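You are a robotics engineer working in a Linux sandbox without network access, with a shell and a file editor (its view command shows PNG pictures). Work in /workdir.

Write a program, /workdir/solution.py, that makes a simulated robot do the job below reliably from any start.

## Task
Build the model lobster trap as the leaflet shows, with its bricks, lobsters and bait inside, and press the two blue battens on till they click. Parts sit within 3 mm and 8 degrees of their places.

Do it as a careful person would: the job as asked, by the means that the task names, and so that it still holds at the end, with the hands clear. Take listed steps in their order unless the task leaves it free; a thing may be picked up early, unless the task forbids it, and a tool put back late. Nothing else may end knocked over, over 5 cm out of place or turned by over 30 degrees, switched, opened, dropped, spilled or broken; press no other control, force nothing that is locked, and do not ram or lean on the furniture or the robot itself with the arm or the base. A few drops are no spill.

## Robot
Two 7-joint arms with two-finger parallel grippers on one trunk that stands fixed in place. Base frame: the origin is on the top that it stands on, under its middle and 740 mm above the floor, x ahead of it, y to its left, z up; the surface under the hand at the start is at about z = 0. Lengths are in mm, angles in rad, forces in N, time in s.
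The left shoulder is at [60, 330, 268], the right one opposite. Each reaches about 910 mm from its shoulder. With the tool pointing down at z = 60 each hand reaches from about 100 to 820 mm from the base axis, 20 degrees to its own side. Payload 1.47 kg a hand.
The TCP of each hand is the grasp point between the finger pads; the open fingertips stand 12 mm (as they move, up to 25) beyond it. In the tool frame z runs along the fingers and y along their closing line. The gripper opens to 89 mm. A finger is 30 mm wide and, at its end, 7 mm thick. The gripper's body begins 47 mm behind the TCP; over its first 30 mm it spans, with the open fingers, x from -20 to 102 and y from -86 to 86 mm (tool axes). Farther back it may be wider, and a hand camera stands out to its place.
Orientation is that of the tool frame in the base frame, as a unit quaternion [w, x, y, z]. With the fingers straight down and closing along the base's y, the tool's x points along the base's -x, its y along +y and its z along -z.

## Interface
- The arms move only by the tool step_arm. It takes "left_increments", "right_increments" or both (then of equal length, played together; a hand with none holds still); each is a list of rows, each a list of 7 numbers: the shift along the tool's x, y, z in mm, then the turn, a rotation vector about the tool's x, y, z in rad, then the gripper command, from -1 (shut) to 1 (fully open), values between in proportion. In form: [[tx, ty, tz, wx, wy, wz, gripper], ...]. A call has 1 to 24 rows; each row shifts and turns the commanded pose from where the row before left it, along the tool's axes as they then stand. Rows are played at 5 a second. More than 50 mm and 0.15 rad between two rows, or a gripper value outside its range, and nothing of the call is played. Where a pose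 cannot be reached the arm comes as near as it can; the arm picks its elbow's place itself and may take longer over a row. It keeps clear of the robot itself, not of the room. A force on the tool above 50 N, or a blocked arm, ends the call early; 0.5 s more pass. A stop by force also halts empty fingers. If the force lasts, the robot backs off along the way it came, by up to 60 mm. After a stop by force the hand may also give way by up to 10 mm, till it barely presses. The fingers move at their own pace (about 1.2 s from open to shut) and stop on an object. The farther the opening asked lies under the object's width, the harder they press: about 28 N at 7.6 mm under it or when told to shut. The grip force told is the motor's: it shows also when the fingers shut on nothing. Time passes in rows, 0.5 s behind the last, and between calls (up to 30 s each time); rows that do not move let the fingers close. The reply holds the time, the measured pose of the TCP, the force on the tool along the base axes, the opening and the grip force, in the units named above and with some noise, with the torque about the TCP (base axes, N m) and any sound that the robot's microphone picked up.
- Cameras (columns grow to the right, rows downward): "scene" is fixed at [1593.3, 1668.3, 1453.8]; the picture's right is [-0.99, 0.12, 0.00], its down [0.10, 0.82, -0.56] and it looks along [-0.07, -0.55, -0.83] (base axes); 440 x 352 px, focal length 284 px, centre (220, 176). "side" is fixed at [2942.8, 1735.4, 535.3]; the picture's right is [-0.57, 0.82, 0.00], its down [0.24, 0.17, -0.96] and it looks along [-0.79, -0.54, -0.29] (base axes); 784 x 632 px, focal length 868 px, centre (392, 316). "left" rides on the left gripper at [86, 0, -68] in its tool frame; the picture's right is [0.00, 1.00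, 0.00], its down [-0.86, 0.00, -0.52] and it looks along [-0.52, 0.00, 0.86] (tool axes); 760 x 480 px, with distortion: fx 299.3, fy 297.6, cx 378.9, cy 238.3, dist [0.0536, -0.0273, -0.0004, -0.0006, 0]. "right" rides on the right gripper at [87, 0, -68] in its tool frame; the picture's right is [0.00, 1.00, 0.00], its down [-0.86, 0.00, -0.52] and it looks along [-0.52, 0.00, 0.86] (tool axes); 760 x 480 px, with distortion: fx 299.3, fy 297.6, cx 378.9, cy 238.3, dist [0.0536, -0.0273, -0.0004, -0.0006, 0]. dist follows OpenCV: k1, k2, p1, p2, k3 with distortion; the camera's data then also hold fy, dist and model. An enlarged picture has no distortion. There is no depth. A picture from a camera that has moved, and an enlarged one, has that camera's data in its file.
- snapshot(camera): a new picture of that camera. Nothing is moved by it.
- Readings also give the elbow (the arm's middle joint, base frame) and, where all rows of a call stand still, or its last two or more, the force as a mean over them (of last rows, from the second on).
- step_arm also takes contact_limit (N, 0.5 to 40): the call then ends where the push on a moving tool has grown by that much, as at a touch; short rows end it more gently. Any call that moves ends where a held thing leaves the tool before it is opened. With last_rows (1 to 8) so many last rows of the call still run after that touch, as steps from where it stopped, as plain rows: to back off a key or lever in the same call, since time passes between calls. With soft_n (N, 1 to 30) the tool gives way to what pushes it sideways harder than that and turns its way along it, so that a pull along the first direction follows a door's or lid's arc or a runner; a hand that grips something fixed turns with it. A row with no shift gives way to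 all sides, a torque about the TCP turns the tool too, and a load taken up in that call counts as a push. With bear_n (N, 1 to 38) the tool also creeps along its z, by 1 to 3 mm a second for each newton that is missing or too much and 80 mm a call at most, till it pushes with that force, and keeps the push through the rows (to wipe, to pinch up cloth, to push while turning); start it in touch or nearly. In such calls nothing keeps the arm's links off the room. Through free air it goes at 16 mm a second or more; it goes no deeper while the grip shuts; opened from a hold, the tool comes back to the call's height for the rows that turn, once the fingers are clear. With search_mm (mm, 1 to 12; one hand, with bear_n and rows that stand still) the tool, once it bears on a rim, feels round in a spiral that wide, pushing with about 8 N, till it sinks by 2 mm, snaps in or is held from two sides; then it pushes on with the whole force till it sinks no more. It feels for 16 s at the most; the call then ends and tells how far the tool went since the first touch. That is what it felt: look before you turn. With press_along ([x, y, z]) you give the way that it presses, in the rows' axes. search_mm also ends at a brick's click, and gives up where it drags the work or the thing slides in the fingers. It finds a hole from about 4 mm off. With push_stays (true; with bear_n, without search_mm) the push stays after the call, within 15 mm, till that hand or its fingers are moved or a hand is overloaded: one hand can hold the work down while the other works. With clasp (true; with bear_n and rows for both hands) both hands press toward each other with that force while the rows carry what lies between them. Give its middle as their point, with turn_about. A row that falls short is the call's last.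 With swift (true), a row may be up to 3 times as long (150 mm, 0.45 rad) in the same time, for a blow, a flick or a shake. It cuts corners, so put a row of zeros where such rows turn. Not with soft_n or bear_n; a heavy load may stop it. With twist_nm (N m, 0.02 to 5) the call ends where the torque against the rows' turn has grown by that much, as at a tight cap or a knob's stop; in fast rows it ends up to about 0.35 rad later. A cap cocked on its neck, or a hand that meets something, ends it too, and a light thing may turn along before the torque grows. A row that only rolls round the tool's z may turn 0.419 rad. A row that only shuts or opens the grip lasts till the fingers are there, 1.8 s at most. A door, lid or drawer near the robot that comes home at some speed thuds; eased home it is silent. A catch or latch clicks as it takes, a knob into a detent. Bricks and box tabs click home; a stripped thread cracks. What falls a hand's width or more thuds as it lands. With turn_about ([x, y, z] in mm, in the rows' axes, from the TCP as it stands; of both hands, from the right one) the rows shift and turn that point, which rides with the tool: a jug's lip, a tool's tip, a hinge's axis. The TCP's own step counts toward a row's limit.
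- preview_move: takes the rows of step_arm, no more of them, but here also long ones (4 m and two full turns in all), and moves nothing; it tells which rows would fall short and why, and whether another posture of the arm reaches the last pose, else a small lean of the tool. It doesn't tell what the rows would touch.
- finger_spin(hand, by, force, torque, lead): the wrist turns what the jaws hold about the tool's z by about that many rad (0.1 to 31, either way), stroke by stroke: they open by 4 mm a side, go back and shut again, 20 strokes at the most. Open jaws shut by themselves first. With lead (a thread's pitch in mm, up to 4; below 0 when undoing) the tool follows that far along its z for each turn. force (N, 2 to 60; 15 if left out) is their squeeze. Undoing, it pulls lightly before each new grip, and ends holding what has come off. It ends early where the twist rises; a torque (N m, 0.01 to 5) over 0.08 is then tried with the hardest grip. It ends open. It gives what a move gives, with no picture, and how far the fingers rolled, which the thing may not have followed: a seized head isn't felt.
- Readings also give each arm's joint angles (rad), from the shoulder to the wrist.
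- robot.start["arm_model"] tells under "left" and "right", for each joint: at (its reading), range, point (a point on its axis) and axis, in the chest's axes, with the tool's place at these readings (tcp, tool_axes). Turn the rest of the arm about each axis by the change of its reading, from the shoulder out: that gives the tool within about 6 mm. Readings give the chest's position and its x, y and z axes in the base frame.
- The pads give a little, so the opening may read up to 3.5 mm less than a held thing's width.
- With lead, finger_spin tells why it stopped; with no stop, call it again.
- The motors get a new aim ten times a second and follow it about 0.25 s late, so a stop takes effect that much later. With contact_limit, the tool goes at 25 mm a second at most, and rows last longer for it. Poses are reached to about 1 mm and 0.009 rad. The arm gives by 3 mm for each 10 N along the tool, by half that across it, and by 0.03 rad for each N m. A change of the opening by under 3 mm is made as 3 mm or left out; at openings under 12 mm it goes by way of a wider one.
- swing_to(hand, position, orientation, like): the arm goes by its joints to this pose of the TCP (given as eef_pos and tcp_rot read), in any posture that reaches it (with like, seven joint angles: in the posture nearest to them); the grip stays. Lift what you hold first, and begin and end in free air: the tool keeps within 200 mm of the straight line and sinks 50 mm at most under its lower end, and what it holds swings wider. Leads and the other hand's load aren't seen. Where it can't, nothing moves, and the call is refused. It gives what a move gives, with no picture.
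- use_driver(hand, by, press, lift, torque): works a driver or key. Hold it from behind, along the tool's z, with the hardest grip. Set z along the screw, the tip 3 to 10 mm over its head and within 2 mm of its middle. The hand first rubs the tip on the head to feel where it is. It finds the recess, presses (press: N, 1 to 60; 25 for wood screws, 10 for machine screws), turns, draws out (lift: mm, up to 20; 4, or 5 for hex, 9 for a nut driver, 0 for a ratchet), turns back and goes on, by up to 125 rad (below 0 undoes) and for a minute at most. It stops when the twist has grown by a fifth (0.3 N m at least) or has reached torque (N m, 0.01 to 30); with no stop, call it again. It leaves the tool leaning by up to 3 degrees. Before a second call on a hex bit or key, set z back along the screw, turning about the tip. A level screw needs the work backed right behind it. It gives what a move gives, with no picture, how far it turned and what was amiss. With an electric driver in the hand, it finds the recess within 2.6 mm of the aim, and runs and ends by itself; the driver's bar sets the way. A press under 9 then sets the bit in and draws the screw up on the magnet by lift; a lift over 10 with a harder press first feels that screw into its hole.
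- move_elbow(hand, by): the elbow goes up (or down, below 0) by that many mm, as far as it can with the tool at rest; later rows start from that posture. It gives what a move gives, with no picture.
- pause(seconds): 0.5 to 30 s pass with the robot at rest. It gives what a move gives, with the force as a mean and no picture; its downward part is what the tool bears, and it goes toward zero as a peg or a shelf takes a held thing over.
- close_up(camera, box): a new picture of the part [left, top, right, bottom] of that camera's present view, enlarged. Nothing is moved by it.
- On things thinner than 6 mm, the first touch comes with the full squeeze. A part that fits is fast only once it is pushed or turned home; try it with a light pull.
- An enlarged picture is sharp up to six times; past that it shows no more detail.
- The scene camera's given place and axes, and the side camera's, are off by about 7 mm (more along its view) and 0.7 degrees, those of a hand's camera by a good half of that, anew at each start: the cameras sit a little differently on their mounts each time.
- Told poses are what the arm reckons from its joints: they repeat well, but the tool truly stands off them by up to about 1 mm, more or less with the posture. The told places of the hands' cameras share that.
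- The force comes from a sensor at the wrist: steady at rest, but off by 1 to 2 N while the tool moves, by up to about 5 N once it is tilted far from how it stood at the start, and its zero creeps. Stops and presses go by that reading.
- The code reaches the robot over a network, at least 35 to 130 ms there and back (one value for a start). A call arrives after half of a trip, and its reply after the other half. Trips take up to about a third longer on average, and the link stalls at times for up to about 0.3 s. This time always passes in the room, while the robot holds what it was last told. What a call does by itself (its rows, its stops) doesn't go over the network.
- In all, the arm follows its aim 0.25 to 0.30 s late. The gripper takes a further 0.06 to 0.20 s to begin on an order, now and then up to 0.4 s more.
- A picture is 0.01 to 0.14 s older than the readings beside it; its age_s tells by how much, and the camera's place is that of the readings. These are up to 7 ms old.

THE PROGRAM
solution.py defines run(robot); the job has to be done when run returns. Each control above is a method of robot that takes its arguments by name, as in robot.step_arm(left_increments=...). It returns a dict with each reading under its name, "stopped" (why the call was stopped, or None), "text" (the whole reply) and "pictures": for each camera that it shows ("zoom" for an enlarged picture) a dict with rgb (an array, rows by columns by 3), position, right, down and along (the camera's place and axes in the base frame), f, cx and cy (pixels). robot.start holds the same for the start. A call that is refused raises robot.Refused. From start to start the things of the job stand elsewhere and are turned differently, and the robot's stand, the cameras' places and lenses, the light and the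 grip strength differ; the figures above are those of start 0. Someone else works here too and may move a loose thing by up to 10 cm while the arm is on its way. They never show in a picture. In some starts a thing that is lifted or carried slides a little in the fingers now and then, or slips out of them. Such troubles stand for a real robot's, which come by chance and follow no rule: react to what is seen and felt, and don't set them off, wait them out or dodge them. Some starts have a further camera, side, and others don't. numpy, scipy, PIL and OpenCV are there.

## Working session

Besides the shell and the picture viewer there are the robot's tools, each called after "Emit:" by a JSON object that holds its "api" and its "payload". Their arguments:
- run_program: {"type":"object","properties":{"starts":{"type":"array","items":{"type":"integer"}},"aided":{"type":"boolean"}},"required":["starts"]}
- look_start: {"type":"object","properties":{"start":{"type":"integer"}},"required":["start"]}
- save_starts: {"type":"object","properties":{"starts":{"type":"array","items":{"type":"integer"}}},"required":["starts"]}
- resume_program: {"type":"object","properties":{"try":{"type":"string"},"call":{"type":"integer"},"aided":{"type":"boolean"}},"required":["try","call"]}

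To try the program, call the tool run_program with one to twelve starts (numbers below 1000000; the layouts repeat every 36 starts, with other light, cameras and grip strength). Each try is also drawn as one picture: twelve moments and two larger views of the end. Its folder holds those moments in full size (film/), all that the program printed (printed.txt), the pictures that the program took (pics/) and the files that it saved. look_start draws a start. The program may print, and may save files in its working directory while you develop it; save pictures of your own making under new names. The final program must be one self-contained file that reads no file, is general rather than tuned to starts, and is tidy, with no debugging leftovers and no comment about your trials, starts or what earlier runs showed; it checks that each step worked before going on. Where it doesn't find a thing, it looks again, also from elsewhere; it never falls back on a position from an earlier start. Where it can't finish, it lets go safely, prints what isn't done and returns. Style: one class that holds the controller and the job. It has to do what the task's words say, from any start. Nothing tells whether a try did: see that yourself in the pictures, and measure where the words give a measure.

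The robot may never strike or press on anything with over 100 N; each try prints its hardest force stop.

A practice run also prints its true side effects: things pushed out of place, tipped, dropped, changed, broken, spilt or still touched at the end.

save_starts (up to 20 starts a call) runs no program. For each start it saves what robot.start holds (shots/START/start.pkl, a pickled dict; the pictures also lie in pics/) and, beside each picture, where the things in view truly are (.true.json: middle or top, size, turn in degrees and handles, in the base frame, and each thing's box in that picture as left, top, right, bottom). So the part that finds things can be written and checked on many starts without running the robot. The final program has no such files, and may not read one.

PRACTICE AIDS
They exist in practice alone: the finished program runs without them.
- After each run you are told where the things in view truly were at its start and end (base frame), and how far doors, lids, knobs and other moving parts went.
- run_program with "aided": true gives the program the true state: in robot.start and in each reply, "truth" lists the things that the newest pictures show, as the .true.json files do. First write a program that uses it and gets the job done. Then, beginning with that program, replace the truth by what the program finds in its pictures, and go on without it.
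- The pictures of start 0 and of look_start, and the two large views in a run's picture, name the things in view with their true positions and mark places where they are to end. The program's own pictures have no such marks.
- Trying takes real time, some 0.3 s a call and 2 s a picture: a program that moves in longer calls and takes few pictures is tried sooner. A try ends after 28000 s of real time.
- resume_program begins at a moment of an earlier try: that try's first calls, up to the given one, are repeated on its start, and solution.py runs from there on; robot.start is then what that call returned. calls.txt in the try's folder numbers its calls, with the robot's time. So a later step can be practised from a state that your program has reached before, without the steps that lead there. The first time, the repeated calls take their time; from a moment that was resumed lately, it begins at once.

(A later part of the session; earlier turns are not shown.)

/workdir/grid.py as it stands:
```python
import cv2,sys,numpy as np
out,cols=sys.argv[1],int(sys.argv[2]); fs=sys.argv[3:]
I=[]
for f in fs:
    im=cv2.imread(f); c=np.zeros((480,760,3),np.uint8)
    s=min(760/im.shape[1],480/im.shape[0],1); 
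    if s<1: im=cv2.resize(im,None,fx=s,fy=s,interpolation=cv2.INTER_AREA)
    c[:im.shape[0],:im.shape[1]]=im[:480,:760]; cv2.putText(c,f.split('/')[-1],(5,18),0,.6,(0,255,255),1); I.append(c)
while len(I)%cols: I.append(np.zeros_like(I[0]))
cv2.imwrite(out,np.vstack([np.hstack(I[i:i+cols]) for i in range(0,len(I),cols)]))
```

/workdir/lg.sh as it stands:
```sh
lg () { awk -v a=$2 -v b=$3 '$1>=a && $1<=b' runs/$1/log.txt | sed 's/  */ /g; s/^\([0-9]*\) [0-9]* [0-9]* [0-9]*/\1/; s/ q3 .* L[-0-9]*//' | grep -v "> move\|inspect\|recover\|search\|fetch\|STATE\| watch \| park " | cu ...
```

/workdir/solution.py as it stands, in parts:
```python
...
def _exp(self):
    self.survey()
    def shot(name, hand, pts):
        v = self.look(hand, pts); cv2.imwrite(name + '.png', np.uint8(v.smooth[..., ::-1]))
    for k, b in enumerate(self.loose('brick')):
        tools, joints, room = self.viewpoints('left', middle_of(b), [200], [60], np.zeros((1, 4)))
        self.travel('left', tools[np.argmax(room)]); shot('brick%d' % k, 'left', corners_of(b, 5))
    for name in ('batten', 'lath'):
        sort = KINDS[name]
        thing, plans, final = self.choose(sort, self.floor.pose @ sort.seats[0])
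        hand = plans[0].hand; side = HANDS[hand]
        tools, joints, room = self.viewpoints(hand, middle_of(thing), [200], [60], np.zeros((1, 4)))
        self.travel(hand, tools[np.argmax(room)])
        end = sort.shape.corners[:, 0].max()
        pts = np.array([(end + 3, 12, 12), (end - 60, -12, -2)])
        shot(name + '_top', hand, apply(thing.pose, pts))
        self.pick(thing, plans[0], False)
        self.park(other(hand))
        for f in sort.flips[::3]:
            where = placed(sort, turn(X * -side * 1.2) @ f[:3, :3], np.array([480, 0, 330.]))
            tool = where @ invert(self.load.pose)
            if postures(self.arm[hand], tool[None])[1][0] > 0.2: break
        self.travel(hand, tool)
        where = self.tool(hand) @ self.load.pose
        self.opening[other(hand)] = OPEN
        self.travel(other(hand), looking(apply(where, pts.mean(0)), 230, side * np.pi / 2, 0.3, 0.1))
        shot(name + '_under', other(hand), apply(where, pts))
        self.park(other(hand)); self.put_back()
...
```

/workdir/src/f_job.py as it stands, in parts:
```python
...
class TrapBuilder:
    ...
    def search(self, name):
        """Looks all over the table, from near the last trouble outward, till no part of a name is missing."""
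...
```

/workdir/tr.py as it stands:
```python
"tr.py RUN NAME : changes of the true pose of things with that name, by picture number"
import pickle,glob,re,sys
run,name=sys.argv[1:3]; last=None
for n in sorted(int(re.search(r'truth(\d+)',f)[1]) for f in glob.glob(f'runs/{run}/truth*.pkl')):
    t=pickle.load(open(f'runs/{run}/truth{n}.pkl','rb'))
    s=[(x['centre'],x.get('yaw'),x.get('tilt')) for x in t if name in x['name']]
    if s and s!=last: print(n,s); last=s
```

Emit:
{"api": "run_program", "payload": {"starts": [1], "aided": true}}

```text
start 1: the program ran to its end; ended at 114 s after 46 calls; force stops 0; side effects: none; picture: runs/027_start1/film.png
truly, at the start (base frame, mm): trap floor middle [495.0, 60.0, 23.0], turned 79.0 degrees; side panel middle [436.0, -247.0, 52.0], turned 88.0 degrees; side panel middle [386.0, -245.0, 52.0], turned 88.0 degrees; top lath middle [632.0, -255.0, 30.0], turned 88.0 degrees; top lath middle [586.0, -253.0, 30.0], turned 88.0 degrees; top lath middle [540.0, -251.0, 30.0], turned 88.0 degrees; top lath middle [494.0, -249.0, 30.0], turned 88.0 degrees; end frame middle [404.0, 261.0, 61.0], turned 91.0 degrees; end frame middle [403.0, 351.0, 61.0], turned 91.0 degrees; net frame middle [403.0, 306.0, 53.0], turned 91.0 degrees; ballast brick middle [690.0, 332.0, 9.0], turned 86.0 degrees; toy lobster middle [604.0, 288.0, 21.0], turned 91.0 degrees; ballast brick middle [514.0, 315.0, 27.0], turned -28.0 degrees; toy lobster middle [602.0, 398.0, 21.0], turned 91.0 degrees; bait bead middle [508.0, 397.0, 32.0], turned -115.0 degrees; model buoy middle [532.0, 472.0, 53.0], turned 91.0 degrees
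truly, at the end (base frame, mm): trap floor middle [495.0, 60.0, 23.0], turned 79.0 degrees; side panel middle [436.0, -247.0, 52.0], turned 88.0 degrees; side panel middle [386.0, -245.0, 52.0], turned 88.0 degrees; top lath middle [632.0, -255.0, 30.0], turned 88.0 degrees; top lath middle [586.0, -253.0, 30.0], turned 88.0 degrees; top lath middle [540.0, -251.0, 30.0], turned 88.0 degrees; top lath middle [494.0, -249.0, 30.0], turned 88.0 degrees; end frame middle [404.0, 261.0, 61.0], turned 91.0 degrees; end frame middle [403.0, 351.0, 61.0], turned 91.0 degrees; net frame middle [403.0, 306.0, 53.0], turned 91.0 degrees; ballast brick middle [690.0, 332.0, 9.0], turned 86.0 degrees; toy lobster middle [604.0, 288.0, 21.0], turned 91.0 degrees; ballast brick middle [514.0, 315.0, 27.0], turned -28.0 degrees; toy lobster middle [602.0, 398.0, 21.0], turned 91.0 degrees; bait bead middle [508.0, 397.0, 32.0], turned -115.0 degrees; model buoy middle [532.0, 472.0, 53.0], turned 91.0 degrees
xp
    self.travel('left', tools[np.argmax(room)]); shot('brick%d' % k, 'left', corners_of(b, 5))
                              ~~~~~~~~~^^^^^^
    return _wrapfunc(a, 'argmax', axis=axis, out=out, **kwds)
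    return bound(*args, **kwds)
ValueError: attempt to get argmax of an empty sequence
```

```bash
cd /workdir && sed -i 's/\[200\], \[60\]/[270], [60]/' solution.py && cp solution.py exp1.py
```

```text
(no output)
```

Emit:
{"api": "run_program", "payload": {"starts": [1], "aided": true}}

```text
start 1: the program ran to its end; ended at 186 s after 67 calls; force stops 0; side effects: lt batten1 is still touched; picture: runs/028_start1/film.png
truly, at the start (base frame, mm): trap floor middle [495.0, 60.0, 23.0], turned 79.0 degrees; side panel middle [436.0, -247.0, 52.0], turned 88.0 degrees; side panel middle [386.0, -245.0, 52.0], turned 88.0 degrees; top lath middle [632.0, -255.0, 30.0], turned 88.0 degrees; top lath middle [586.0, -253.0, 30.0], turned 88.0 degrees; top lath middle [540.0, -251.0, 30.0], turned 88.0 degrees; top lath middle [494.0, -249.0, 30.0], turned 88.0 degrees; end frame middle [404.0, 261.0, 61.0], turned 91.0 degrees; end frame middle [403.0, 351.0, 61.0], turned 91.0 degrees; net frame middle [403.0, 306.0, 53.0], turned 91.0 degrees; ballast brick middle [690.0, 332.0, 9.0], turned 86.0 degrees; toy lobster middle [604.0, 288.0, 21.0], turned 91.0 degrees; ballast brick middle [514.0, 315.0, 27.0], turned -28.0 degrees; toy lobster middle [602.0, 398.0, 21.0], turned 91.0 degrees; bait bead middle [508.0, 397.0, 32.0], turned -115.0 degrees; model buoy middle [532.0, 472.0, 53.0], turned 91.0 degrees
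truly, at the end (base frame, mm): trap floor middle [495.0, 60.0, 23.0], turned 79.0 degrees; side panel middle [436.0, -247.0, 52.0], turned 88.0 degrees; side panel middle [386.0, -245.0, 52.0], turned 88.0 degrees; top lath middle [632.0, -255.0, 30.0], turned 88.0 degrees; top lath middle [586.0, -253.0, 30.0], turned 88.0 degrees; top lath middle [540.0, -251.0, 30.0], turned 88.0 degrees; top lath middle [494.0, -249.0, 30.0], turned 88.0 degrees; end frame middle [404.0, 261.0, 61.0], turned 91.0 degrees; end frame middle [403.0, 351.0, 61.0], turned 91.0 degrees; net frame middle [403.0, 306.0, 53.0], turned 91.0 degrees; ballast brick middle [690.0, 332.0, 9.0], turned 86.0 degrees; toy lobster middle [604.0, 288.0, 21.0], turned 91.0 degrees; ballast brick middle [514.0, 315.0, 27.0], turned -28.0 degrees; toy lobster middle [602.0, 398.0, 21.0], turned 91.0 degrees; bait bead middle [508.0, 397.0, 32.0], turned -115.0 degrees; model buoy middle [532.0, 472.0, 53.0], turned 91.0 degrees
^^^^^
  File "solution.py", line 2236, in outer
    return inner(self, *a, **k)
  File "solution.py", line 1511, in swing
    reply = self.call("swing_to", hand=hand, position=tool[:3, 3].tolist(), orientation=[w, x, y, z],
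                      like=postures(arm, tool[None], roll)[0][0].tolist())
  File "solution.py", line 2257, in call
    return super().call(control, **a)
           ~~~~~~~~~~~~^^^^^^^^^^^^^^
  File "solution.py", line 1365, in call
    raise NoWay(f"{control} was refused: {refusal}") from refusal
<run_path>.NoWay: swing_to was refused: it found no way there; nothing moved
```

```bash
cd /workdir && python grid.py v/a.png 2 runs/028_start1/brick0.png runs/028_start1/brick1.png runs/028_start1/batten_top.png; python tr.py 028_start1 brick | head -2; . ./lg.sh; lg 028_start1 58 70 | head -20
```

```text
0 [([690.0, 332.0, 9.0], 86.0, 180), ([514.0, 315.0, 27.0], -28.0, 0)]
58 > step l 1 8 [401.6 461.3 58. ] e [ 0.2 -0.4 -1. ] F [0.2 0.2 0.2] g 25.9 
59 > step l 4 8 [401.3 461.3 44.4] e [-0.1 -0.4 0.9] F [0.4 0. 0.4] g 25.9 
60 > step l 1 [401.3 461.3 44.5] e [-0.1 -0.4 0.8] F [0.3 0.1 0.2] g 16.0 
61 > step l 12 [401.5 460.6 166.1] e [0.1 0.3 0.7] F [ 0.4 -0.2 -0.4] g 16.0 
62 > step r 15 [ 379.1 -520.4 379.9] e [-0.8 -0.6 0.1] F [-0.1 0.6 0.2] g 88.8 
64 > step r 6 [ 379. -520.3 379.9] e [-0.8 -0.7 0.1] F [-0.1 0.3 0.5] g 88.8 
65 > step l 14 [400.2 460.3 357.3] e [-1.3 0.3 -0.2] F [ 0.3 0.4 -0.1] g 16.0 
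65 swing left [480. -20.5 431.73] 0.0
66 > swin l 0 [400.1 460.4 357.1] e [-0.1 -0.1 0.2] F [ 0. 0.1 -0.1] g 16.0 
67 SETBACK swing_to was refused: it found no way there; nothing moved
67 Traceback (most recent call last):
67 END rss 314
```

View /workdir/v/a.png

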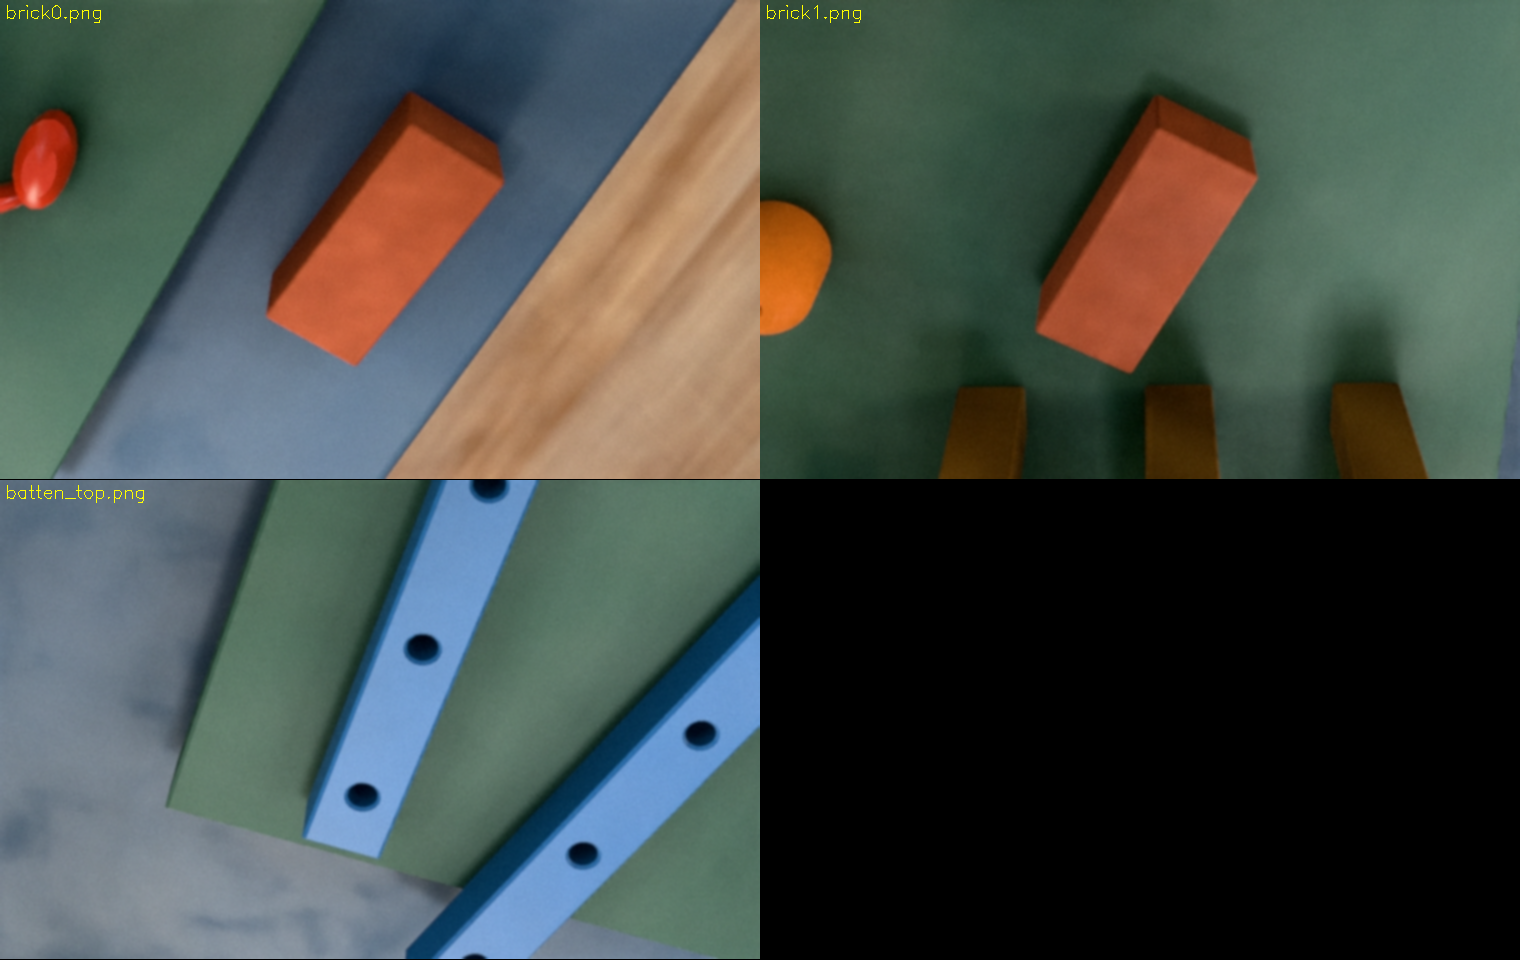

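```bash
cd /workdir && python - <<'E'
import glob,re
import numpy as np
num=lambda s: np.array(s.replace(',',' ').split(),float)
out=[]
for f in sorted(glob.glob('runs/0*_start*/log.txt')):
    if f[5:8]<'019': continue
    L=open(f).read().split('\n')
    for i,l in enumerate(L):
        if 'snap' in l:
            js=[k for k in range(i) if ' press' in L[k]]
            if not js or i-js[-1]>50: print('no press',f,l[:150]); continue
            j=js[-1]
            F=max(np.linalg.norm(num(re.search(r'F \[([^\]]*)\]',x)[1])) for x in L[j+1:i+1] if ' F [' in x)
            t=[x for x in L[j+1:i+1] if re.search(r'step . \d+ 6 ',x)]
            out.append((len(t),round(F),num(re.search(r'\[([^\]]*)\]',t[0])[1])[2]))
o=np.array(out); print(len(o),np.bincount(o[:,0].astype(int)),np.sort(o[:,1]),o[:,2].min(),o[:,2].max())
E
. ./lg.sh; grep -n "FORCED" runs/025_start{38,42}/log.txt | cut -c1-60; for s in 38 42; do grep "plan\|SETBACK\|fallen" runs/025_start$s/log.txt | awk '/buoy|batten/{f=1} f' | sed 's/  */ /g' | cut -c1-170 | tail -32 | head -14; echo; done
```

```text
runs/025_start38/log.txt:454:270 569 72 1182    FORCED DROP
runs/025_start38/log.txt:760:444 898 98 1825    FORCED DROP
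runs/025_start42/log.txt:531:311 667 92 1387    FORCED DROP
runs/025_start42/log.txt:893:523 1078 132 2171    FORCED DRO
428 857 95 1764 SETBACK the batten isn't where it was
436 877 98 1792 plan left 0.83 16 26 [451.56 222.36 23.56] z [ 0. 0. -1.] to [ 479.37 -153.29 117. ] z [-0. 0. -1.] True
447 904 98 1844 SETBACK the batten slipped out of the fingers
461 931 108 1895 fallen #223 batten [154, 155, 156] 0.73/1.00[470. 3. 117.]
461 931 109 1895 plan right 1.79 16 26 [469.6 2.65 116.7 ] z [-0.01 0.06 -1. ] to [ 478.76 -153.47 117. ] z [-0. 0. -1.] True
464 950 110 1918 SETBACK there is no free way for the arm
474 973 112 1952 plan right 1.93 16 26 [470.17 2.21 117.67] z [ 0. -0.02 -1. ] to [ 479.44 -153.59 117. ] z [ 0. 0. -1.] True
477 986 112 1966 SETBACK there is no free way for the arm
488 1009 115 1997 plan right 2.05 16 26 [470.19 2.33 117.72] z [ 0. -0.02 -1. ] to [ 479.32 -153.52 117. ] z [-0. -0. -1.] True
491 1019 116 2007 SETBACK there is no free way for the arm
501 1041 118 2038 plan right 2.18 16 26 [470.07 2.24 117.75] z [ 0. -0.02 -1. ] to [ 479.24 -153.58 117. ] z [ 0. 0. -1.] True
504 1053 119 2050 SETBACK there is no free way for the arm
514 1076 121 2081 plan right 2.73 16 26 [470.21 2.37 117.66] z [-0. 0.01 -1. ] to [ 479.36 -153.54 117. ] z [-0. 0. -1.] True
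517 1086 122 2092 SETBACK there is no free way for the arm

454 939 124 1941 SETBACK the fingers don't get round the buoy
462 957 125 1967 plan left 7.09 30 40 [569.36 576.8 14.45] z [-0.01 -0.71 -0.71] to [562.95 51.48 137. ] z [-0.3 -0.64 -0.71] True
468 969 125 1987 SETBACK the fingers don't get round the buoy
476 986 126 2009 plan left 7.21 30 40 [569.4 576.84 14.4 ] z [-0.01 -0.71 -0.71] to [562.95 51.48 137. ] z [-0.3 -0.64 -0.71] True
483 1004 127 2034 SETBACK the fingers don't get round the buoy
492 1021 128 2057 plan left 7.27 30 40 [569.4 576.59 14.36] z [-0.01 -0.71 -0.71] to [562.95 51.48 137. ] z [-0.3 -0.64 -0.71] True
514 1057 131 2138 plan left 0.31 16 26 [434.77 464.5 24.19] z [-0. -0. -1.] to [448.59 39.83 117. ] z [ 0. 0. -1.] True
526 1083 132 2186 SETBACK the batten slipped out of the fingers
534 1099 144 2220 plan left 0.31 16 26 [434.98 415.01 24.09] z [-0. 0. -1.] to [448.6 40.09 117. ] z [ 0. 0. -1.] True
565 1154 153 2368 SETBACK the fingers can't get at the batten
573 1177 161 2406 SETBACK the fingers can't get at the batten
581 1198 168 2438 SETBACK the fingers can't get at the batten
589 1218 176 2471 SETBACK the fingers can't get at the batten
597 1239 184 2505 SETBACK the fingers can't get at the batten
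Traceback (most recent call last):
  File "<stdin>", line 15, in <module>
IndexError: list index out of range
```

```bash
cd /workdir && python - <<'E'
import glob,re
import numpy as np
num=lambda s: np.array(s.replace(',',' ').split(),float)
out=[]
for f in sorted(glob.glob('runs/0*_start*/log.txt')):
    if f[5:8]<'019': continue
    L=open(f).read().split('\n')
    for i,l in enumerate(L):
        if 'snap' in l:
            js=[k for k in range(i) if ' press' in L[k]]
            if not js or i-js[-1]>50: print('no press',f,l[:150]); continue
            j=js[-1]
            F=max(np.linalg.norm(num(re.search(r'F \[([^\]]*)\]',x)[1])) for x in L[j+1:i+1] if ' F [' in x)
            t=[x for x in L[j+1:i+1] if re.search(r'step . \d+ 6 ',x)]
            if t: out.append((len(t),round(F),num(re.search(r'\[([^\]]*)\]',t[0])[1])[2]))
o=np.array(out); print(len(o),np.bincount(o[:,0].astype(int)),np.sort(o[:,1]),o[:,2].min(),o[:,2].max())
E
. ./lg.sh; lg 025_start42 446 500 190 | grep -v "^[0-9]* #\|step r" | grep -v "g 88.8" | head -40;  lg 025_start42 533 535 190;  lg 025_start42 564 574 190 | grep -v "> step"
```

```text
69 [ 0 69] [ 8.  9. 10. 10. 10. 11. 12. 12. 13. 13. 13. 13. 13. 13. 13. 14. 14. 15.
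 15. 15. 15. 15. 15. 15. 15. 15. 15. 16. 16. 16. 16. 16. 16. 17. 17. 18.
 18. 18. 18. 18. 18. 18. 19. 19. 19. 19. 20. 20. 21. 21. 21. 21. 21. 21.
 21. 23. 23. 24. 24. 24. 24. 26. 26. 26. 27. 27. 28. 28. 32.] 146.7 149.9
446 > step l 15 [569.4 579.8 161.8] e [-0.6 -0.2 -1. ] F [ 0.3 -0.1 -0.8] g 40.4 
451 > step l 20 8 [570.1 580. 67.9] e [-0.4 0.7 -2.4] F [ 0.5 0.2 -0.6] g 40.4 the left upper arm leant on something, up to 30 N
453 > step l 2 8 [570. 578. 60.1] e [-0.6 0.5 0.4] F [ 0.4 -0.1 -0.3] g 40.4 the left upper arm leant on something, up to 42 N | hardest press of base, trunk or arm so far: 40 N
454 > step l 9 8 [570.4 578.7 52.6] e [-16.6 0.9 -16.6] F [ 0.1 0.4 -1.2] g 40.4 the left upper arm leant on something, up to 53 N | hardest press of base, trunk or arm so far: 52 N | stops 
454 SETBACK the fingers don't get round the buoy
455 > step l 11 [570.7 578.5 165.6] e [0.5 0.3 0.8] F [ 0. -0.2 -0.6] g 40.4 the left upper arm leant on something, up to 43 N | hardest press of base, trunk or arm so far: 52 N | stops so f
456 review [569.52 576.97 14.42]
457 > step l 15 [497.3 637.4 257.3] e [ 0.1 -0.1 0. ] F [ 0.2 -0.3 -0.3] g 88.4 hardest press of base, trunk or arm so far: 52 N | stops so far: 1
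459 > step l 21 [657.9 609.2 257.1] e [-0. -0.1 0.2] F [ 0.3 0.4 -0.4] g 88.4 hardest press of base, trunk or arm so far: 52 N | stops so far: 1
461 > step l 18 [585.7 484.2 257.8] e [ 0.2 0.2 -0.5] F [ 0.2 -0.1 -0.6] g 88.4 hardest press of base, trunk or arm so far: 52 N | stops so far: 1
462 fit_in buoy [ 0. 0. 102.]
462 plan left 7.09 30 40 [569.36 576.8 14.45] z [-0.01 -0.71 -0.71] to [562.95 51.48 137. ] z [-0.3 -0.64 -0.71] True
462 pick True
463 > step l 10 [568.2 579.4 158.6] e [ 0.2 1.2 -0.2] F [ 0.3 0.1 -0.4] g 40.4 hardest press of base, trunk or arm so far: 52 N | stops so far: 1
465 > step l 19 8 [571. 578.9 67. ] e [ 0.6 -0.9 -0.9] F [ 0. -0.2 -0.7] g 40.4 the left upper arm leant on something, up to 25 N | hardest press of base, trunk or arm so far: 52 N | stops s
467 > step l 2 8 [570.7 578.9 60.3] e [ 0.1 -0.8 -0.4] F [ 0.3 -0.2 -0.6] g 40.4 the left upper arm leant on something, up to 28 N | hardest press of base, trunk or arm so far: 52 N | stops 
468 > step l 9 8 [569.9 578.1 38.1] e [ 6.8 0. -5.9] F [-0.2 -0.2 -1.3] g 40.4 the left upper arm leant on something, up to 55 N | hardest press of base, trunk or arm so far: 55 N | stops so
468 SETBACK the fingers don't get round the buoy
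469 > step l 12 [569.6 578. 165.7] e [-0.6 0.3 0.7] F [ 0.4 -0.2 -0.9] g 40.4 the left upper arm leant on something, up to 42 N | hardest press of base, trunk or arm so far: 55 N | stops so 
470 review [569.36 576.8 14.45]
471 > step l 10 [585.7 484.2 257.3] e [-0. -0. -0.] F [ 0.2 -0.3 -0.8] g 88.4 hardest press of base, trunk or arm so far: 55 N | stops so far: 2
473 > step l 21 [641.3 637.7 258.1] e [ 0.3 -0.4 -0.8] F [ 0.1 -0.2 -0.4] g 88.4 hardest press of base, trunk or arm so far: 55 N | stops so far: 2
475 > step l 18 [496.8 637.7 257.2] e [0.6 0. 0.2] F [ 0.3 0.1 -0.5] g 88.4 hardest press of base, trunk or arm so far: 55 N | stops so far: 2
476 fit_in buoy [ 0. 0. 102.]
476 plan left 7.21 30 40 [569.4 576.84 14.4 ] z [-0.01 -0.71 -0.71] to [562.95 51.48 137. ] z [-0.3 -0.64 -0.71] True
476 pick True
477 > step l 24 [550.1 600.5 185.7] e [ 9.6 19.7 -29.1] F [0.5 0.1 0.1] g 40.0 hardest press of base, trunk or arm so far: 55 N | stops so far: 2
478 > step l 11 [569.6 586.5 158.4] e [ 0. -0. -0.1] F [ 0. 0.1 -0.6] g 40.0 hardest press of base, trunk or arm so far: 55 N | stops so far: 2
480 > step l 19 8 [570.1 585.7 66.2] e [ 0.4 -0.2 -0.1] F [ 0. 0. -0.5] g 40.0 the left upper arm leant on something, up to 20 N | hardest press of base, trunk or arm so far: 55 N | stops so
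482 > step l 2 8 [569.9 586.1 61.1] e [ 0.7 0.1 -1.1] F [ 0.3 -0.1 -0.4] g 40.0 the left upper arm leant on something, up to 28 N | hardest press of base, trunk or arm so far: 55 N | stops s
483 > step l 10 8 [571.4 585.9 44. ] e [ 10.5 -1.4 -10.7] F [ 0.1 0. -0.9] g 40.0 the left upper arm leant on something, up to 52 N | hardest press of base, trunk or arm so far: 55 N | stops
483 SETBACK the fingers don't get round the buoy
484 > step l 12 [571.9 586.1 166.4] e [-0.3 -0.5 0. ] F [ 0.2 0. -0.9] g 40.0 the left upper arm leant on something, up to 43 N | hardest press of base, trunk or arm so far: 55 N | stops so 
485 review [569.4 576.84 14.4 ]
492 fit_in buoy [ 0. 0. 102.]
492 plan left 7.27 30 40 [569.4 576.59 14.36] z [-0.01 -0.71 -0.71] to [562.95 51.48 137. ] z [-0.3 -0.64 -0.71] True
492 pick True
493 > step l 15 [568.9 587.2 161.2] e [-0.1 -0.7 -0.5] F [ 0.2 -0.1 -0.8] g 40.4 hardest press of base, trunk or arm so far: 55 N | stops so far: 3
495 > step l 20 8 [569.3 585.4 66.3] e [-0.8 -0.3 0.2] F [ 0.3 0. -0.9] g 40.4 the left upper arm leant on something, up to 14 N | hardest press of base, trunk or arm so far: 55 N | stops so
497 > step l 2 8 [570. 586.1 60.8] e [-0.8 0.3 -0.4] F [ 0.4 -0.3 -0.4] g 40.4 the left upper arm leant on something, up to 18 N | hardest press of base, trunk or arm so far: 55 N | stops so
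533 > step l 18 [461.2 209.7 257.6] e [-0.4 -0.1 -0.4] F [ 0.1 -0.1 0.1] g 88.8 hardest press of base, trunk or arm so far: 55 N | stops so far: 3
534 #250 trap [178, 179, 180] sh 0.78 ti 0.97 n 895 d [-0.08 0.45 0.01] deg [-0.05 -0.08 0.07]
534 locate #251 batten [178, 179, 180] 0.87/0.99[547. 163. 5.] 0.45/0.90[547. 159. 27.]
534 fit_in batten [-115. 0. 112.]
534 handover 
534 detour 
534 plan left 0.31 16 26 [434.98 415.01 24.09] z [-0. 0. -1.] to [448.6 40.09 117. ] z [ 0. 0. -1.] True
534 pick True
535 > step l 16 [434.5 415. 152.3] e [-0.5 -0. 0.2] F [ 0.2 -0.1 -0.2] g 26.0 hardest press of base, trunk or arm so far: 55 N | stops so far: 3
565 DONE batten
565 fit_in batten [115. 0. 112.]
565 handover 
565 detour 
565 SETBACK the fingers can't get at the batten
567 review [547.32 162.51 4.9 ]
573 #264 trap [189, 190, 191] sh 0.79 ti 0.92 n 880 d [0.13 0.19 0.19] deg [ 0.04 -0.03 0.19]
573 #265 batten [189, 190, 191] sh 0.86 ti 0.95 n 605 d [-0.28 -0.5 1.39] deg [-3.34 -0.65 -0.13]
573 #266 batten [189, 190, 191] sh 0.84 ti 0.95 n 603 d [-0.16 0.32 0.51] deg [ 0.01 -0.01 0.11]
573 fit_in batten [115. 0. 112.]
573 handover 
573 detour 
573 SETBACK the fingers can't get at the batten
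```

```bash
cd /workdir && awk '$1>=443 && $1<=503' runs/025_start42/log.txt | sed 's/  */ /g' | grep "step l\|swin\|move\|plan" | grep -v "g 88" | sed 's/| hardest.*//; s/hardest.*//; s/ e \[.*\] g/ g/' | cut -c1-170; python tr.py 025_start42 buoy | head -4; grep -c leant runs/0{19,23,24,25}*/log.txt | grep -v ":0"; grep "locate.*leaflet" runs/0{15,19}_start6/log.txt runs/025_start42/log.txt | sed 's/  */ /g'| cut -c1-150;  grep "leaflet" runs/025_start42/log.txt | sed 's/  */ /g'| cut -c1-150
```

```text
445 916 123 1909 plan left 7.06 30 40 [569.52 576.97 14.42] z [-0.01 -0.71 -0.71] to [562.95 51.48 137. ] z [ 0.7 0.06 -0.71] True
446 921 123 1915 > step l 15 [569.4 579.8 161.8] g 40.4 q3 -0.29 q7 0.71 L0 
447 922 123 1916 > move l 0 13.900689861184503 [569.4 579.7 161.9] g 40.4 q3 -0.29 q7 0.71 L0 
451 937 124 1933 > step l 20 8 [570.1 580. 67.9] g 40.4 q3 -0.27 q7 0.62 L-8 the left upper arm leant on something, up to 30 N
453 938 124 1937 > step l 2 8 [570. 578. 60.1] g 40.4 q3 -0.27 q7 0.62 L-10 the left upper arm leant on something, up to 42 N 
454 939 124 1941 > step l 9 8 [570.4 578.7 52.6] g 40.4 q3 -0.26 q7 0.61 L-10 the left upper arm leant on something, up to 53 N 
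455 942 124 1945 > step l 11 [570.7 578.5 165.6] g 40.4 q3 -0.26 q7 0.73 L0 the left upper arm leant on something, up to 43 N 
462 957 125 1967 plan left 7.09 30 40 [569.36 576.8 14.45] z [-0.01 -0.71 -0.71] to [562.95 51.48 137. ] z [-0.3 -0.64 -0.71] True
463 961 125 1971 > step l 10 [568.2 579.4 158.6] g 40.4 q3 0.10 q7 -2.33 L4 
465 966 125 1980 > step l 19 8 [571. 578.9 67. ] g 40.4 q3 0.07 q7 -2.42 L-4 the left upper arm leant on something, up to 25 N 
467 967 125 1983 > step l 2 8 [570.7 578.9 60.3] g 40.4 q3 0.07 q7 -2.42 L-5 the left upper arm leant on something, up to 28 N 
468 969 125 1987 > step l 9 8 [569.9 578.1 38.1] g 40.4 q3 0.07 q7 -2.44 L-7 the left upper arm leant on something, up to 55 N 
469 972 125 1991 > step l 12 [569.6 578. 165.7] g 40.4 q3 0.10 q7 -2.32 L4 the left upper arm leant on something, up to 42 N 
476 986 126 2009 plan left 7.21 30 40 [569.4 576.84 14.4 ] z [-0.01 -0.71 -0.71] to [562.95 51.48 137. ] z [-0.3 -0.64 -0.71] True
477 993 126 2017 > step l 24 [550.1 600.5 185.7] g 40.0 q3 -0.09 q7 -1.28 L11 
478 996 126 2020 > step l 11 [569.6 586.5 158.4] g 40.0 q3 0.16 q7 -2.30 L1 
480 1000 127 2027 > step l 19 8 [570.1 585.7 66.2] g 40.0 q3 0.16 q7 -2.38 L-6 the left upper arm leant on something, up to 20 N 
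482 1002 127 2030 > step l 2 8 [569.9 586.1 61.1] g 40.0 q3 0.16 q7 -2.39 L-7 the left upper arm leant on something, up to 28 N 
483 1004 127 2034 > step l 10 8 [571.4 585.9 44. ] g 40.0 q3 0.16 q7 -2.40 L-9 the left upper arm leant on something, up to 52 N 
484 1007 127 2038 > step l 12 [571.9 586.1 166.4] g 40.0 q3 0.19 q7 -2.29 L2 the left upper arm leant on something, up to 43 N 
492 1021 128 2057 plan left 7.27 30 40 [569.4 576.59 14.36] z [-0.01 -0.71 -0.71] to [562.95 51.48 137. ] z [-0.3 -0.64 -0.71] True
493 1026 128 2062 > step l 15 [568.9 587.2 161.2] g 40.4 q3 -0.17 q7 0.75 L-0 
495 1031 128 2069 > step l 20 8 [569.3 585.4 66.3] g 40.4 q3 -0.17 q7 0.65 L-8 the left upper arm leant on something, up to 14 N 
497 1032 128 2073 > step l 2 8 [570. 586.1 60.8] g 40.4 q3 -0.16 q7 0.65 L-9 the left upper arm leant on something, up to 18 N 
498 1035 128 2077 > step l 9 8 [570.4 587.6 31.4] g 40.4 q3 -0.16 q7 0.63 L-12 the left upper arm leant on something, up to 40 N 
499 1036 128 2080 > step l 1 [569.9 587.9 29.9] g 29.6 q3 -0.16 q7 0.63 L-12 the left upper arm leant on something, up to 39 N 
500 1039 128 2087 > step l 12 [569.5 586.5 169.4] g 29.6 q3 -0.16 q7 0.76 L1 the left upper arm leant on something, up to 35 N 
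501 1045 128 2098 > step l 24 [568.6 127.8 193.5] g 29.6 q3 0.44 q7 -1.68 L26 
502 1046 128 2102 > step l 6 [568.3 65.4 197.2] g 29.6 q3 0.53 q7 -1.97 L25 
503 1047 128 2104 > move l 0 16.00502563002874 [568.6 65.5 197.3] g 29.6 q3 0.48 q7 -1.98 L27 
0 [([569.0, 577.0, 15.0], -1.0, 90)]
170 [([562.0, 52.0, 186.0], 165.0, 0)]
172 [([563.0, 51.0, 155.0], 164.0, 0)]
174 [([563.0, 51.0, 138.0], 164.0, 0)]
runs/019_start17/log.txt:5
runs/023_start21/log.txt:1
runs/023_start53/log.txt:3
runs/024_start58/log.txt:12
runs/025_start37/log.txt:1
runs/025_start42/log.txt:17
runs/025_start43/log.txt:1
runs/015_start6/log.txt:22 53 7 94 locate #1 leaflet [0, 1, 2, 3, 4, 5, 6, 7] 0.77/0.54[229. 145. 136.]
runs/019_start6/log.txt:22 53 8 103 locate #1 leaflet [0, 1, 2, 3, 4, 5, 6, 7] 0.78/0.68[229. 145. 136.]
runs/025_start42/log.txt:22 52 9 96 locate #1 leaflet [0, 1, 2, 3, 4, 5, 6, 7] 0.79/0.68[228. 145. 136.] 0.56/0.67[229. 145. 135.]
22 52 9 96 locate #1 leaflet [0, 1, 2, 3, 4, 5, 6, 7] 0.79/0.68[228. 145. 136.] 0.56/0.67[229. 145. 135.]
```

```bash
cd /workdir && for r in 019_start17 023_start21 023_start53 024_start58 025_start37 025_start43; do echo == $r; grep -h "leant\| plan " runs/$r/log.txt | grep -B1 leant | sed 's/  */ /g' | sed 's/| hardest.*//; s/hardest.*//; s/ e \[.*\] g/ g/; s/^\([0-9]*\) [0-9]* [0-9]* [0-9]*/\1/' | cut -c1-150; done; for r in 015_start6 019_start6; do echo == $r; awk '/fit_in buoy/{f=1} /DONE buoy/{f=0} f' runs/$r/log.txt | sed 's/  */ /g' | grep "step l\|swin\|move\|plan" | sed 's/| hardest.*//; s/hardest.*//; s/ e \[.*\] g/ g/; s/^\([0-9]*\) [0-9]* [0-9]* [0-9]*/\1/' | cut -c1-150 | head -9; done
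```

```text
== 019_start17
69 plan left 1.85 21 31 [617.91 413.25 20.59] z [ 0.02 -0.26 -0.97] to [360. 22.5 11.85] z [-0. -0.26 -0.97] False
73 > swin l 0 [618.2 409.8 357.6] g 29.7 q3 -0.01 q7 1.39 L11 the left upper arm leant on something, up to 6 N
76 > step l 20 8 [617.7 411.1 69.6] g 29.7 q3 -0.01 q7 1.18 L7 the left upper arm leant on something, up to 6 N
79 > step l 5 8 [618.6 411.9 47.2] g 29.7 q3 -0.00 q7 1.16 L7 the left upper arm leant on something, up to 7 N
80 > step l 1 [618.6 411.8 47.1] g 18.9 q3 -0.00 q7 1.16 L6 the left upper arm leant on something, up to 10 N
81 > step l 12 [618. 412. 178.6] g 18.9 q3 -0.03 q7 1.25 L9 the left upper arm leant on something, up to 7 N
== 023_start21
312 plan right 1.09 18 28 [ 633.82 -418.39 29.74] z [ 0. -0. -1.] to [ 554.2 -129.01 106. ] z [ 0. 0. -1.] True
316 > swin r 0 [ 623.4 -417.3 355.1] g 28.4 q3 0.73 q7 -1.58 L30 the right upper arm leant on something, up to 12 N
== 023_start53
91 plan left 0.94 21 31 [619.1 412.94 20.68] z [ 0. -0. -1.] to [495.18 131.46 17.85] z [-0. 0. -1.] True
95 > swin l 0 [621.6 367.3 338.3] g 30.8 q3 0.55 q7 1.68 L18 the left upper arm leant on something, up to 16 N | stops so far: 1 | stopped (left hand)
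98 > step l 11 [457.1 547.9 315.6] g 88.4 q3 0.26 q7 1.88 L27 the left upper arm leant on something, up to 7 N | stops so far: 1
--
154 plan left 3.73 56 66 [468.84 536.06 11.37] z [ 0.08 -0.7 -0.71] to [345. 585. 8.72] z [ 0. 0.71 -0.71] False
164 > step l 1 [466.8 553.5 30.2] g 55.9 q3 -0.01 q7 0.53 L34 the left upper arm leant on something, up to 6 N | stops so far: 1
== 024_start58
141 plan left 2.9 56 66 [691.78 297.01 12.7 ] z [ 0.5 0.12 -0.86] to [466.11 -7.15 14. ] z [ 0. -0. -1.] True
223 > step l 10 [705.1 299.2 173.4] g 56.3 q3 -0.02 q7 0.23 L-4 the left upper arm leant on something, up to 7 N
224 > step r 18 [545.5 -32.2 256.6] g 88.7 q3 0.73 q7 2.22 L74 the left upper arm leant on something, up to 9 N
225 > move r 0 19.520242933946975 [545.7 -31.4 257.3] g 88.7 q3 0.57 q7 2.18 L72 the left upper arm leant on something, up to 11 N
227 > step r 18 [617.4 93.4 257. ] g 88.7 q3 0.73 q7 0.53 L57 the left upper arm leant on something, up to 6 N
228 > move r 0 24.630735223398858 [617.9 93.4 257.7] g 88.7 q3 0.48 q7 0.46 L55 the left upper arm leant on something, up to 5 N
230 > step r 23 [441.4 93.2 256.9] g 88.7 q3 1.04 q7 -1.73 L73 the left upper arm leant on something, up to 12 N
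231 > move r 0 34.54860455552199 [441.5 93.1 256.7] g 88.7 q3 0.62 q7 -1.89 L71 the left upper arm leant on something, up to 9 N
233 > step r 20 [ 379.6 -519.8 379.8] g 88.7 q3 -0.11 q7 -2.08 L86 the left upper arm leant on something, up to 11 N
--
295 plan left 2.84 24 29 [700.18 298.4 13.8 ] z [-0.07 -0.28 -0.96] to [496.53 11.09 14. ] z [-0.01 0.26 -0.97] True
305 > step l 21 8 [706.2 308. 59.6] g 28.8 q3 0.59 q7 1.86 L7 the left upper arm leant on something, up to 6 N
307 > step l 2 8 [700.7 305.5 53.9] g 28.8 q3 0.59 q7 1.84 L8 the left upper arm leant on something, up to 9 N
308 > step l 5 8 [699.1 305. 39.5] g 28.8 q3 0.58 q7 1.83 L8 the left upper arm leant on something, up to 6 N
311 > step l 20 8 [711.3 306.9 138.1] g 28.8 q3 0.62 q7 1.85 L8 the left upper arm leant on something, up to 4 N
== 025_start37
464 plan left 1.2 16 26 [521.37 119.33 88.59] z [ 0.6 -0.08 -0.8 ] to [495.02 57.94 55. ] z [-0.25 0.05 -0.97] True
616 > step l 15 [181.7 492.3 257.2] g 88.8 q3 0.41 q7 1.62 L32 the left upper arm leant on something, up to 7 N
== 025_start43
140 plan left 3.08 56 66 [708.55 259.56 11.45] z [ 0.71 -0.03 -0.71] to [402.5 590. 16.72] z [-0. -0.71 -0.71] False
146 > step l 7 8 [693.3 260.9 31.7] g 65.9 q3 -0.31 q7 0.37 L37 the left wrist leant on something, up to 16 N | stops so far: 1 | stopped in row 7 (le
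== 015_start6
371 plan left 2.92 30 40 [569.21 577.55 14.82] z [-0.01 -0.71 -0.71] to [562.75 50.81 137. ] z [-0.3 -0.64 -0.71] True
372 > step l 24 [570.3 579.6 157.4] g 39.7 q3 0.28 q7 -2.27 L24 the left upper arm leant on something, up to 6 N
373 > step l 1 [570.3 579.4 157.3] g 39.7 q3 0.28 q7 -2.27 L24 
374 > move l 0 14.52068346351291 [570.3 579.4 157.3] g 39.7 q3 0.28 q7 -2.27 L24 
377 > step l 19 8 [571. 580.6 67. ] g 39.7 q3 0.27 q7 -2.34 L20 the left upper arm leant on something, up to 28 N
379 > step l 2 8 [569.8 577.8 60.7] g 39.7 q3 0.27 q7 -2.35 L20 the left upper arm leant on something, up to 26 N
380 > step l 10 8 [570.5 579.5 34.5] g 39.7 q3 0.26 q7 -2.37 L18 the left upper arm leant on something, up to 53 N 
381 > step l 12 [570.5 579.1 165.9] g 39.7 q3 0.30 q7 -2.25 L25 the left upper arm leant on something, up to 44 N 
383 > step l 10 [585.5 485.4 257.1] g 88.8 q3 0.25 q7 -1.75 L45 
== 019_start6
393 plan left 0.33 30 40 [569.34 577.59 14.81] z [-0. -0. -1.] to [405. 587.5 15. ] z [ 0. 0. -1.] False
394 > step l 24 [568.5 572.5 152.5] g 39.7 q3 0.52 q7 -1.87 L18 
395 > move l 0 15.289220787647764 [568.5 572.5 152.5] g 39.7 q3 0.52 q7 -1.87 L18 
397 > step l 18 8 [570.1 572.6 64.1] g 39.7 q3 0.46 q7 -1.81 L14 
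399 > step l 2 8 [569.9 571.1 57.6] g 39.7 q3 0.45 q7 -1.81 L13 
400 > step l 8 8 [569.4 572.9 32.7] g 39.7 q3 0.43 q7 -1.79 L11 
401 > step l 1 [569.4 572.7 32.7] g 29.6 q3 0.43 q7 -1.79 L11 
402 > step l 12 [569.7 572.2 173. ] g 29.6 q3 0.50 q7 -1.88 L19 
403 > step l 17 [409.9 587.3 171.9] g 29.6 q3 0.29 q7 -0.64 L36 
```

```bash
cd /workdir && cat rp.py t44.py sub.py; python tr.py 025_start40 "net frame" | tail -3; python tr.py 025_start37 "net frame" | tail -5;  python tr.py 025_start46 "net frame" | tail -3; ls runs/025_start40/state*; grep "plan\|SETBACK\|fallen\|locate" runs/025_start40/log.txt | awk '/net frame slipped/{f=1} f' | sed 's/  */ /g' | cut -c1-170 | head -8
```

```text
"offline access to a run: R=Run('010_start0'); R.view(n); R.fits[k]; R.show(k)"
import sys,pickle,json,glob,time
exec(''.join(open('/workdir/src/'+f+'.py').read() for f in 'a_geom b_parts c_arm d_sight e_plan f_job'.split()))
np.set_printoptions(precision=2,suppress=True,linewidth=170); cv2.setNumThreads(1)
class Run:
    def __init__(s,name):
        s.dir='/workdir/runs/'+name; s.files=sorted(glob.glob(s.dir+'/pics/*_zoom.png'),key=lambda f:int(f.split('/')[-1].split('_')[0])); s.meta={}; s.fits=[]; s.poses={}
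        U=pickle.Unpickler(open(s.dir+'/fits.pkl','rb'))
        try:
            while 1:
                r=U.load()
                if isinstance(r,tuple): s.fits.append(r); s.poses.update({x[0]:x[1] for x in r[2] if x[0] not in s.poses})
                else: s.meta[r.n]=r
        except (EOFError,pickle.UnpicklingError): pass
        s.files=s.files[len(s.files)-len(s.meta):]
    def view(s,n,where=None,cast=(0,0)):
        m=s.meta[n]; rgb=cv2.imread(s.files[n])[:,:,::-1].copy(); v=view_of(dict(m.picture,rgb=rgb),m.blockers); v.rgb=rgb; v.n=n; v.cast=cast
        v.hand=min(zip(HANDS,m.blockers),key=lambda b:np.linalg.norm((b[1][1]@CAMERA-v.told)[:3,3]))[0]
        v.pose=where if where is not None else s.poses.get(n,v.told); return v
    def state(s,k=None):
        fs=sorted(glob.glob(s.dir+'/state*.pkl'),key=lambda f:int(f.split('state')[-1][:-4])); d=pickle.load(open(fs[0] if k is None else s.dir+'/state%d.pkl'%k,'rb'))
        b=TrapBuilder.__new__(TrapBuilder); b.arm,b.mount,b.aim,b.opening,b.load=d['arm'],d['mount'],d['aim'],d['opening'],None
        b.bare_table=np.unpackbits(d['bare'])[:np.prod(d['bshape'])].reshape(d['bshape'])>0
        b.table=d.get('table')
        b.focus,b.shunned,b.clicked=MEETING,[],False; b.readings=d.get('readings') or fake_readings(b)
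        b.things=[Record(sort=KINDS[t[0]],pose=t[1],seat=t[2],stray=t[3:]==(True,)) for t in d['things']]; b.floor=next(t for t in b.things if t.sort.name=='floor')
        b.assembly=joined([(t.sort.shape,invert(b.floor.pose)@t.pose) for t in b.built()]); return b
    def args(s,k):
        form,start,vs,others,sigma,f=s.fits[k]; return form,start,[s.view(*x) for x in vs],others,sigma
    def show(s,*ks):
        ims=[]
        for k in ks:
            form,start,vs,others,sigma=s.args(k); ims+=[draw(v,[(form,s.fits[k][5].pose)],others) for v in vs]
        montage(ims)
def fake_readings(b):
    r={}
    for h in HANDS:
        x,y,z,w=Rotation.from_matrix(b.aim[h][:3,:3]).as_quat()
        r.update({h+'_tcp_rot':[w,x,y,z],h+'_eef_pos':b.aim[h][:3,3],h+'_joint angles':postures(b.arm[h],b.aim[h][None])[0][0],h+'_finger_gap':b.opening[h]})
    return r
def draw(view,items,others=(),col=(0,255,0)):
    im=view.rgb[:,:,::-1].copy()
    for form,where in items:
        idx=visible_edges(view,form,where,list(others)+[(f,w,-.25) for f,w in items if w is not where],5000)
        for p in project(view,apply(where,form.edges[idx,:3]))[0]: cv2.circle(im,tuple(int(round(c*16)) for c in p),12,col,-1,cv2.LINE_AA,4)
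    cv2.putText(im,str(view.n),(5,20),0,.7,(0,255,255),2); return im
def montage(ims,cols=2,out='/workdir/v/a.png'):
    cols=min(cols,len(ims)); ims=ims+[0*ims[0]]*(-len(ims)%cols); im=np.vstack([np.hstack(ims[i:i+cols]) for i in range(0,len(ims),cols)])
    cv2.imwrite(out,im if im.shape[1]<1600 else cv2.resize(im,None,fx=1520/im.shape[1],fy=1520/im.shape[1],interpolation=cv2.INTER_AREA))
if __name__=='__main__':
    R=Run(sys.argv[1])
    if sys.argv[2]=='v': montage([draw(R.view(int(n)),[]) for n in sys.argv[3:]])
    else: R.show(*map(int,sys.argv[2:]))
from rp import *
R=Run('024_start71'); sort=KINDS['net frame']
b=R.state(311); goal=b.floor.pose@sort.seats[0]; th=b.loose('net frame')[0]
rng=np.random.default_rng(1)
def show(tag):
    t0=time.process_time()
    try:
        thing,plans,final=b.choose(sort,goal)
        print(tag,final,'%.1fs'%(time.process_time()-t0),*['%s %.2f w%d o%d hold %s z %s'%(p.hand,p.cost,p.width,p.opening,p.hold[:3,3].round(),p.hold[:3,2].round(2)) for p in plans],sep=' | ')
    except Setback as e: print(tag,e)
show('real')
for k in range(10):
    ax=turn(Z*rng.uniform(0,6.3))@sort.rests[0][:3,:3]
    sp=b.free_spots(th,ax,b.table_room(th),HANDS); th.pose=sp[k%4][0]; show(middle_of(th).round())
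R=Run('024_start58'); sort=KINDS['brick']
for k in (123,127):
    _,_,views,others,_=R.args(k); f=settle(sort,R.fits[k][5],views,others); print(k,f.share,f.pose[2,:3],apply(f.pose,sort.shape.middle))
_,_,views,others,area=R.args(6); print([(round(f.share,2),f.pose[2,:3]) for f in locate(sort,2,views,area,others)])
def sub(f,*pairs):
    f=f if '/' in f else '/workdir/src/'+f
    s=open(f).read()
    for a,b in pairs:
        assert s.count(a)==1,(f,s.count(a),a); s=s.replace(a,b)
    open(f,'w').write(s)
def cut(f,a,b,new):
    "replace from a up to (not including) b"
    f=f if '/' in f else '/workdir/src/'+f
    s=open(f).read(); assert s.count(a)==1,(f,s.count(a),a); i=s.index(a); j=s.index(b,i+len(a)) if b else len(s)
    open(f,'w').write(s[:i]+new+s[j:])
0 [([435.0, 310.0, 53.0], 90.0, 0)]
92 [([416.0, 354.0, 72.0], 21.0, 174)]
0 [([403.0, 306.0, 53.0], 91.0, 0)]
92 [([523.0, 121.0, 89.0], 82.0, 128)]
137 [([522.0, 121.0, 89.0], 82.0, 128)]
178 [([522.0, 120.0, 89.0], 82.0, 128)]
0 [([412.0, 212.0, 53.0], 88.0, 0)]
92 [([405.0, -69.0, 95.0], 2.0, 135)]
runs/025_start40/state114.pkl
runs/025_start40/state136.pkl
runs/025_start40/state158.pkl
runs/025_start40/state183.pkl
runs/025_start40/state205.pkl
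runs/025_start40/state229.pkl
runs/025_start40/state251.pkl
runs/025_start40/state271.pkl
runs/025_start40/state310.pkl
runs/025_start40/state318.pkl
runs/025_start40/state326.pkl
runs/025_start40/state334.pkl
runs/025_start40/state342.pkl
runs/025_start40/state350.pkl
runs/025_start40/state358.pkl
runs/025_start40/state366.pkl
runs/025_start40/state46.pkl
runs/025_start40/state70.pkl
runs/025_start40/state93.pkl
263 539 74 1171 SETBACK the net frame slipped out of the fingers
271 555 76 1197 locate #134 net frame [92, 93, 94] 0.41/0.88[521. -25. 53.] 0.38/0.96[435. 103. 53.]
271 555 81 1203 fallen net frame [92, 93, 94] 
277 574 82 1230 locate #136 net frame [95, 96, 97] 0.44/0.90[440. 101. 53.]
277 574 87 1235 fallen net frame [95, 96, 97] 
286 595 88 1265 locate #138 net frame [98, 99, 100] 0.38/0.97[438. 53. 53.]
286 595 93 1277 fallen net frame [98, 99, 100] 
292 614 94 1303 locate #143 net frame [101, 102, 103] 0.37/0.89[418. 355. 53.] 0.13/0.46[662. 609. 53.]
```

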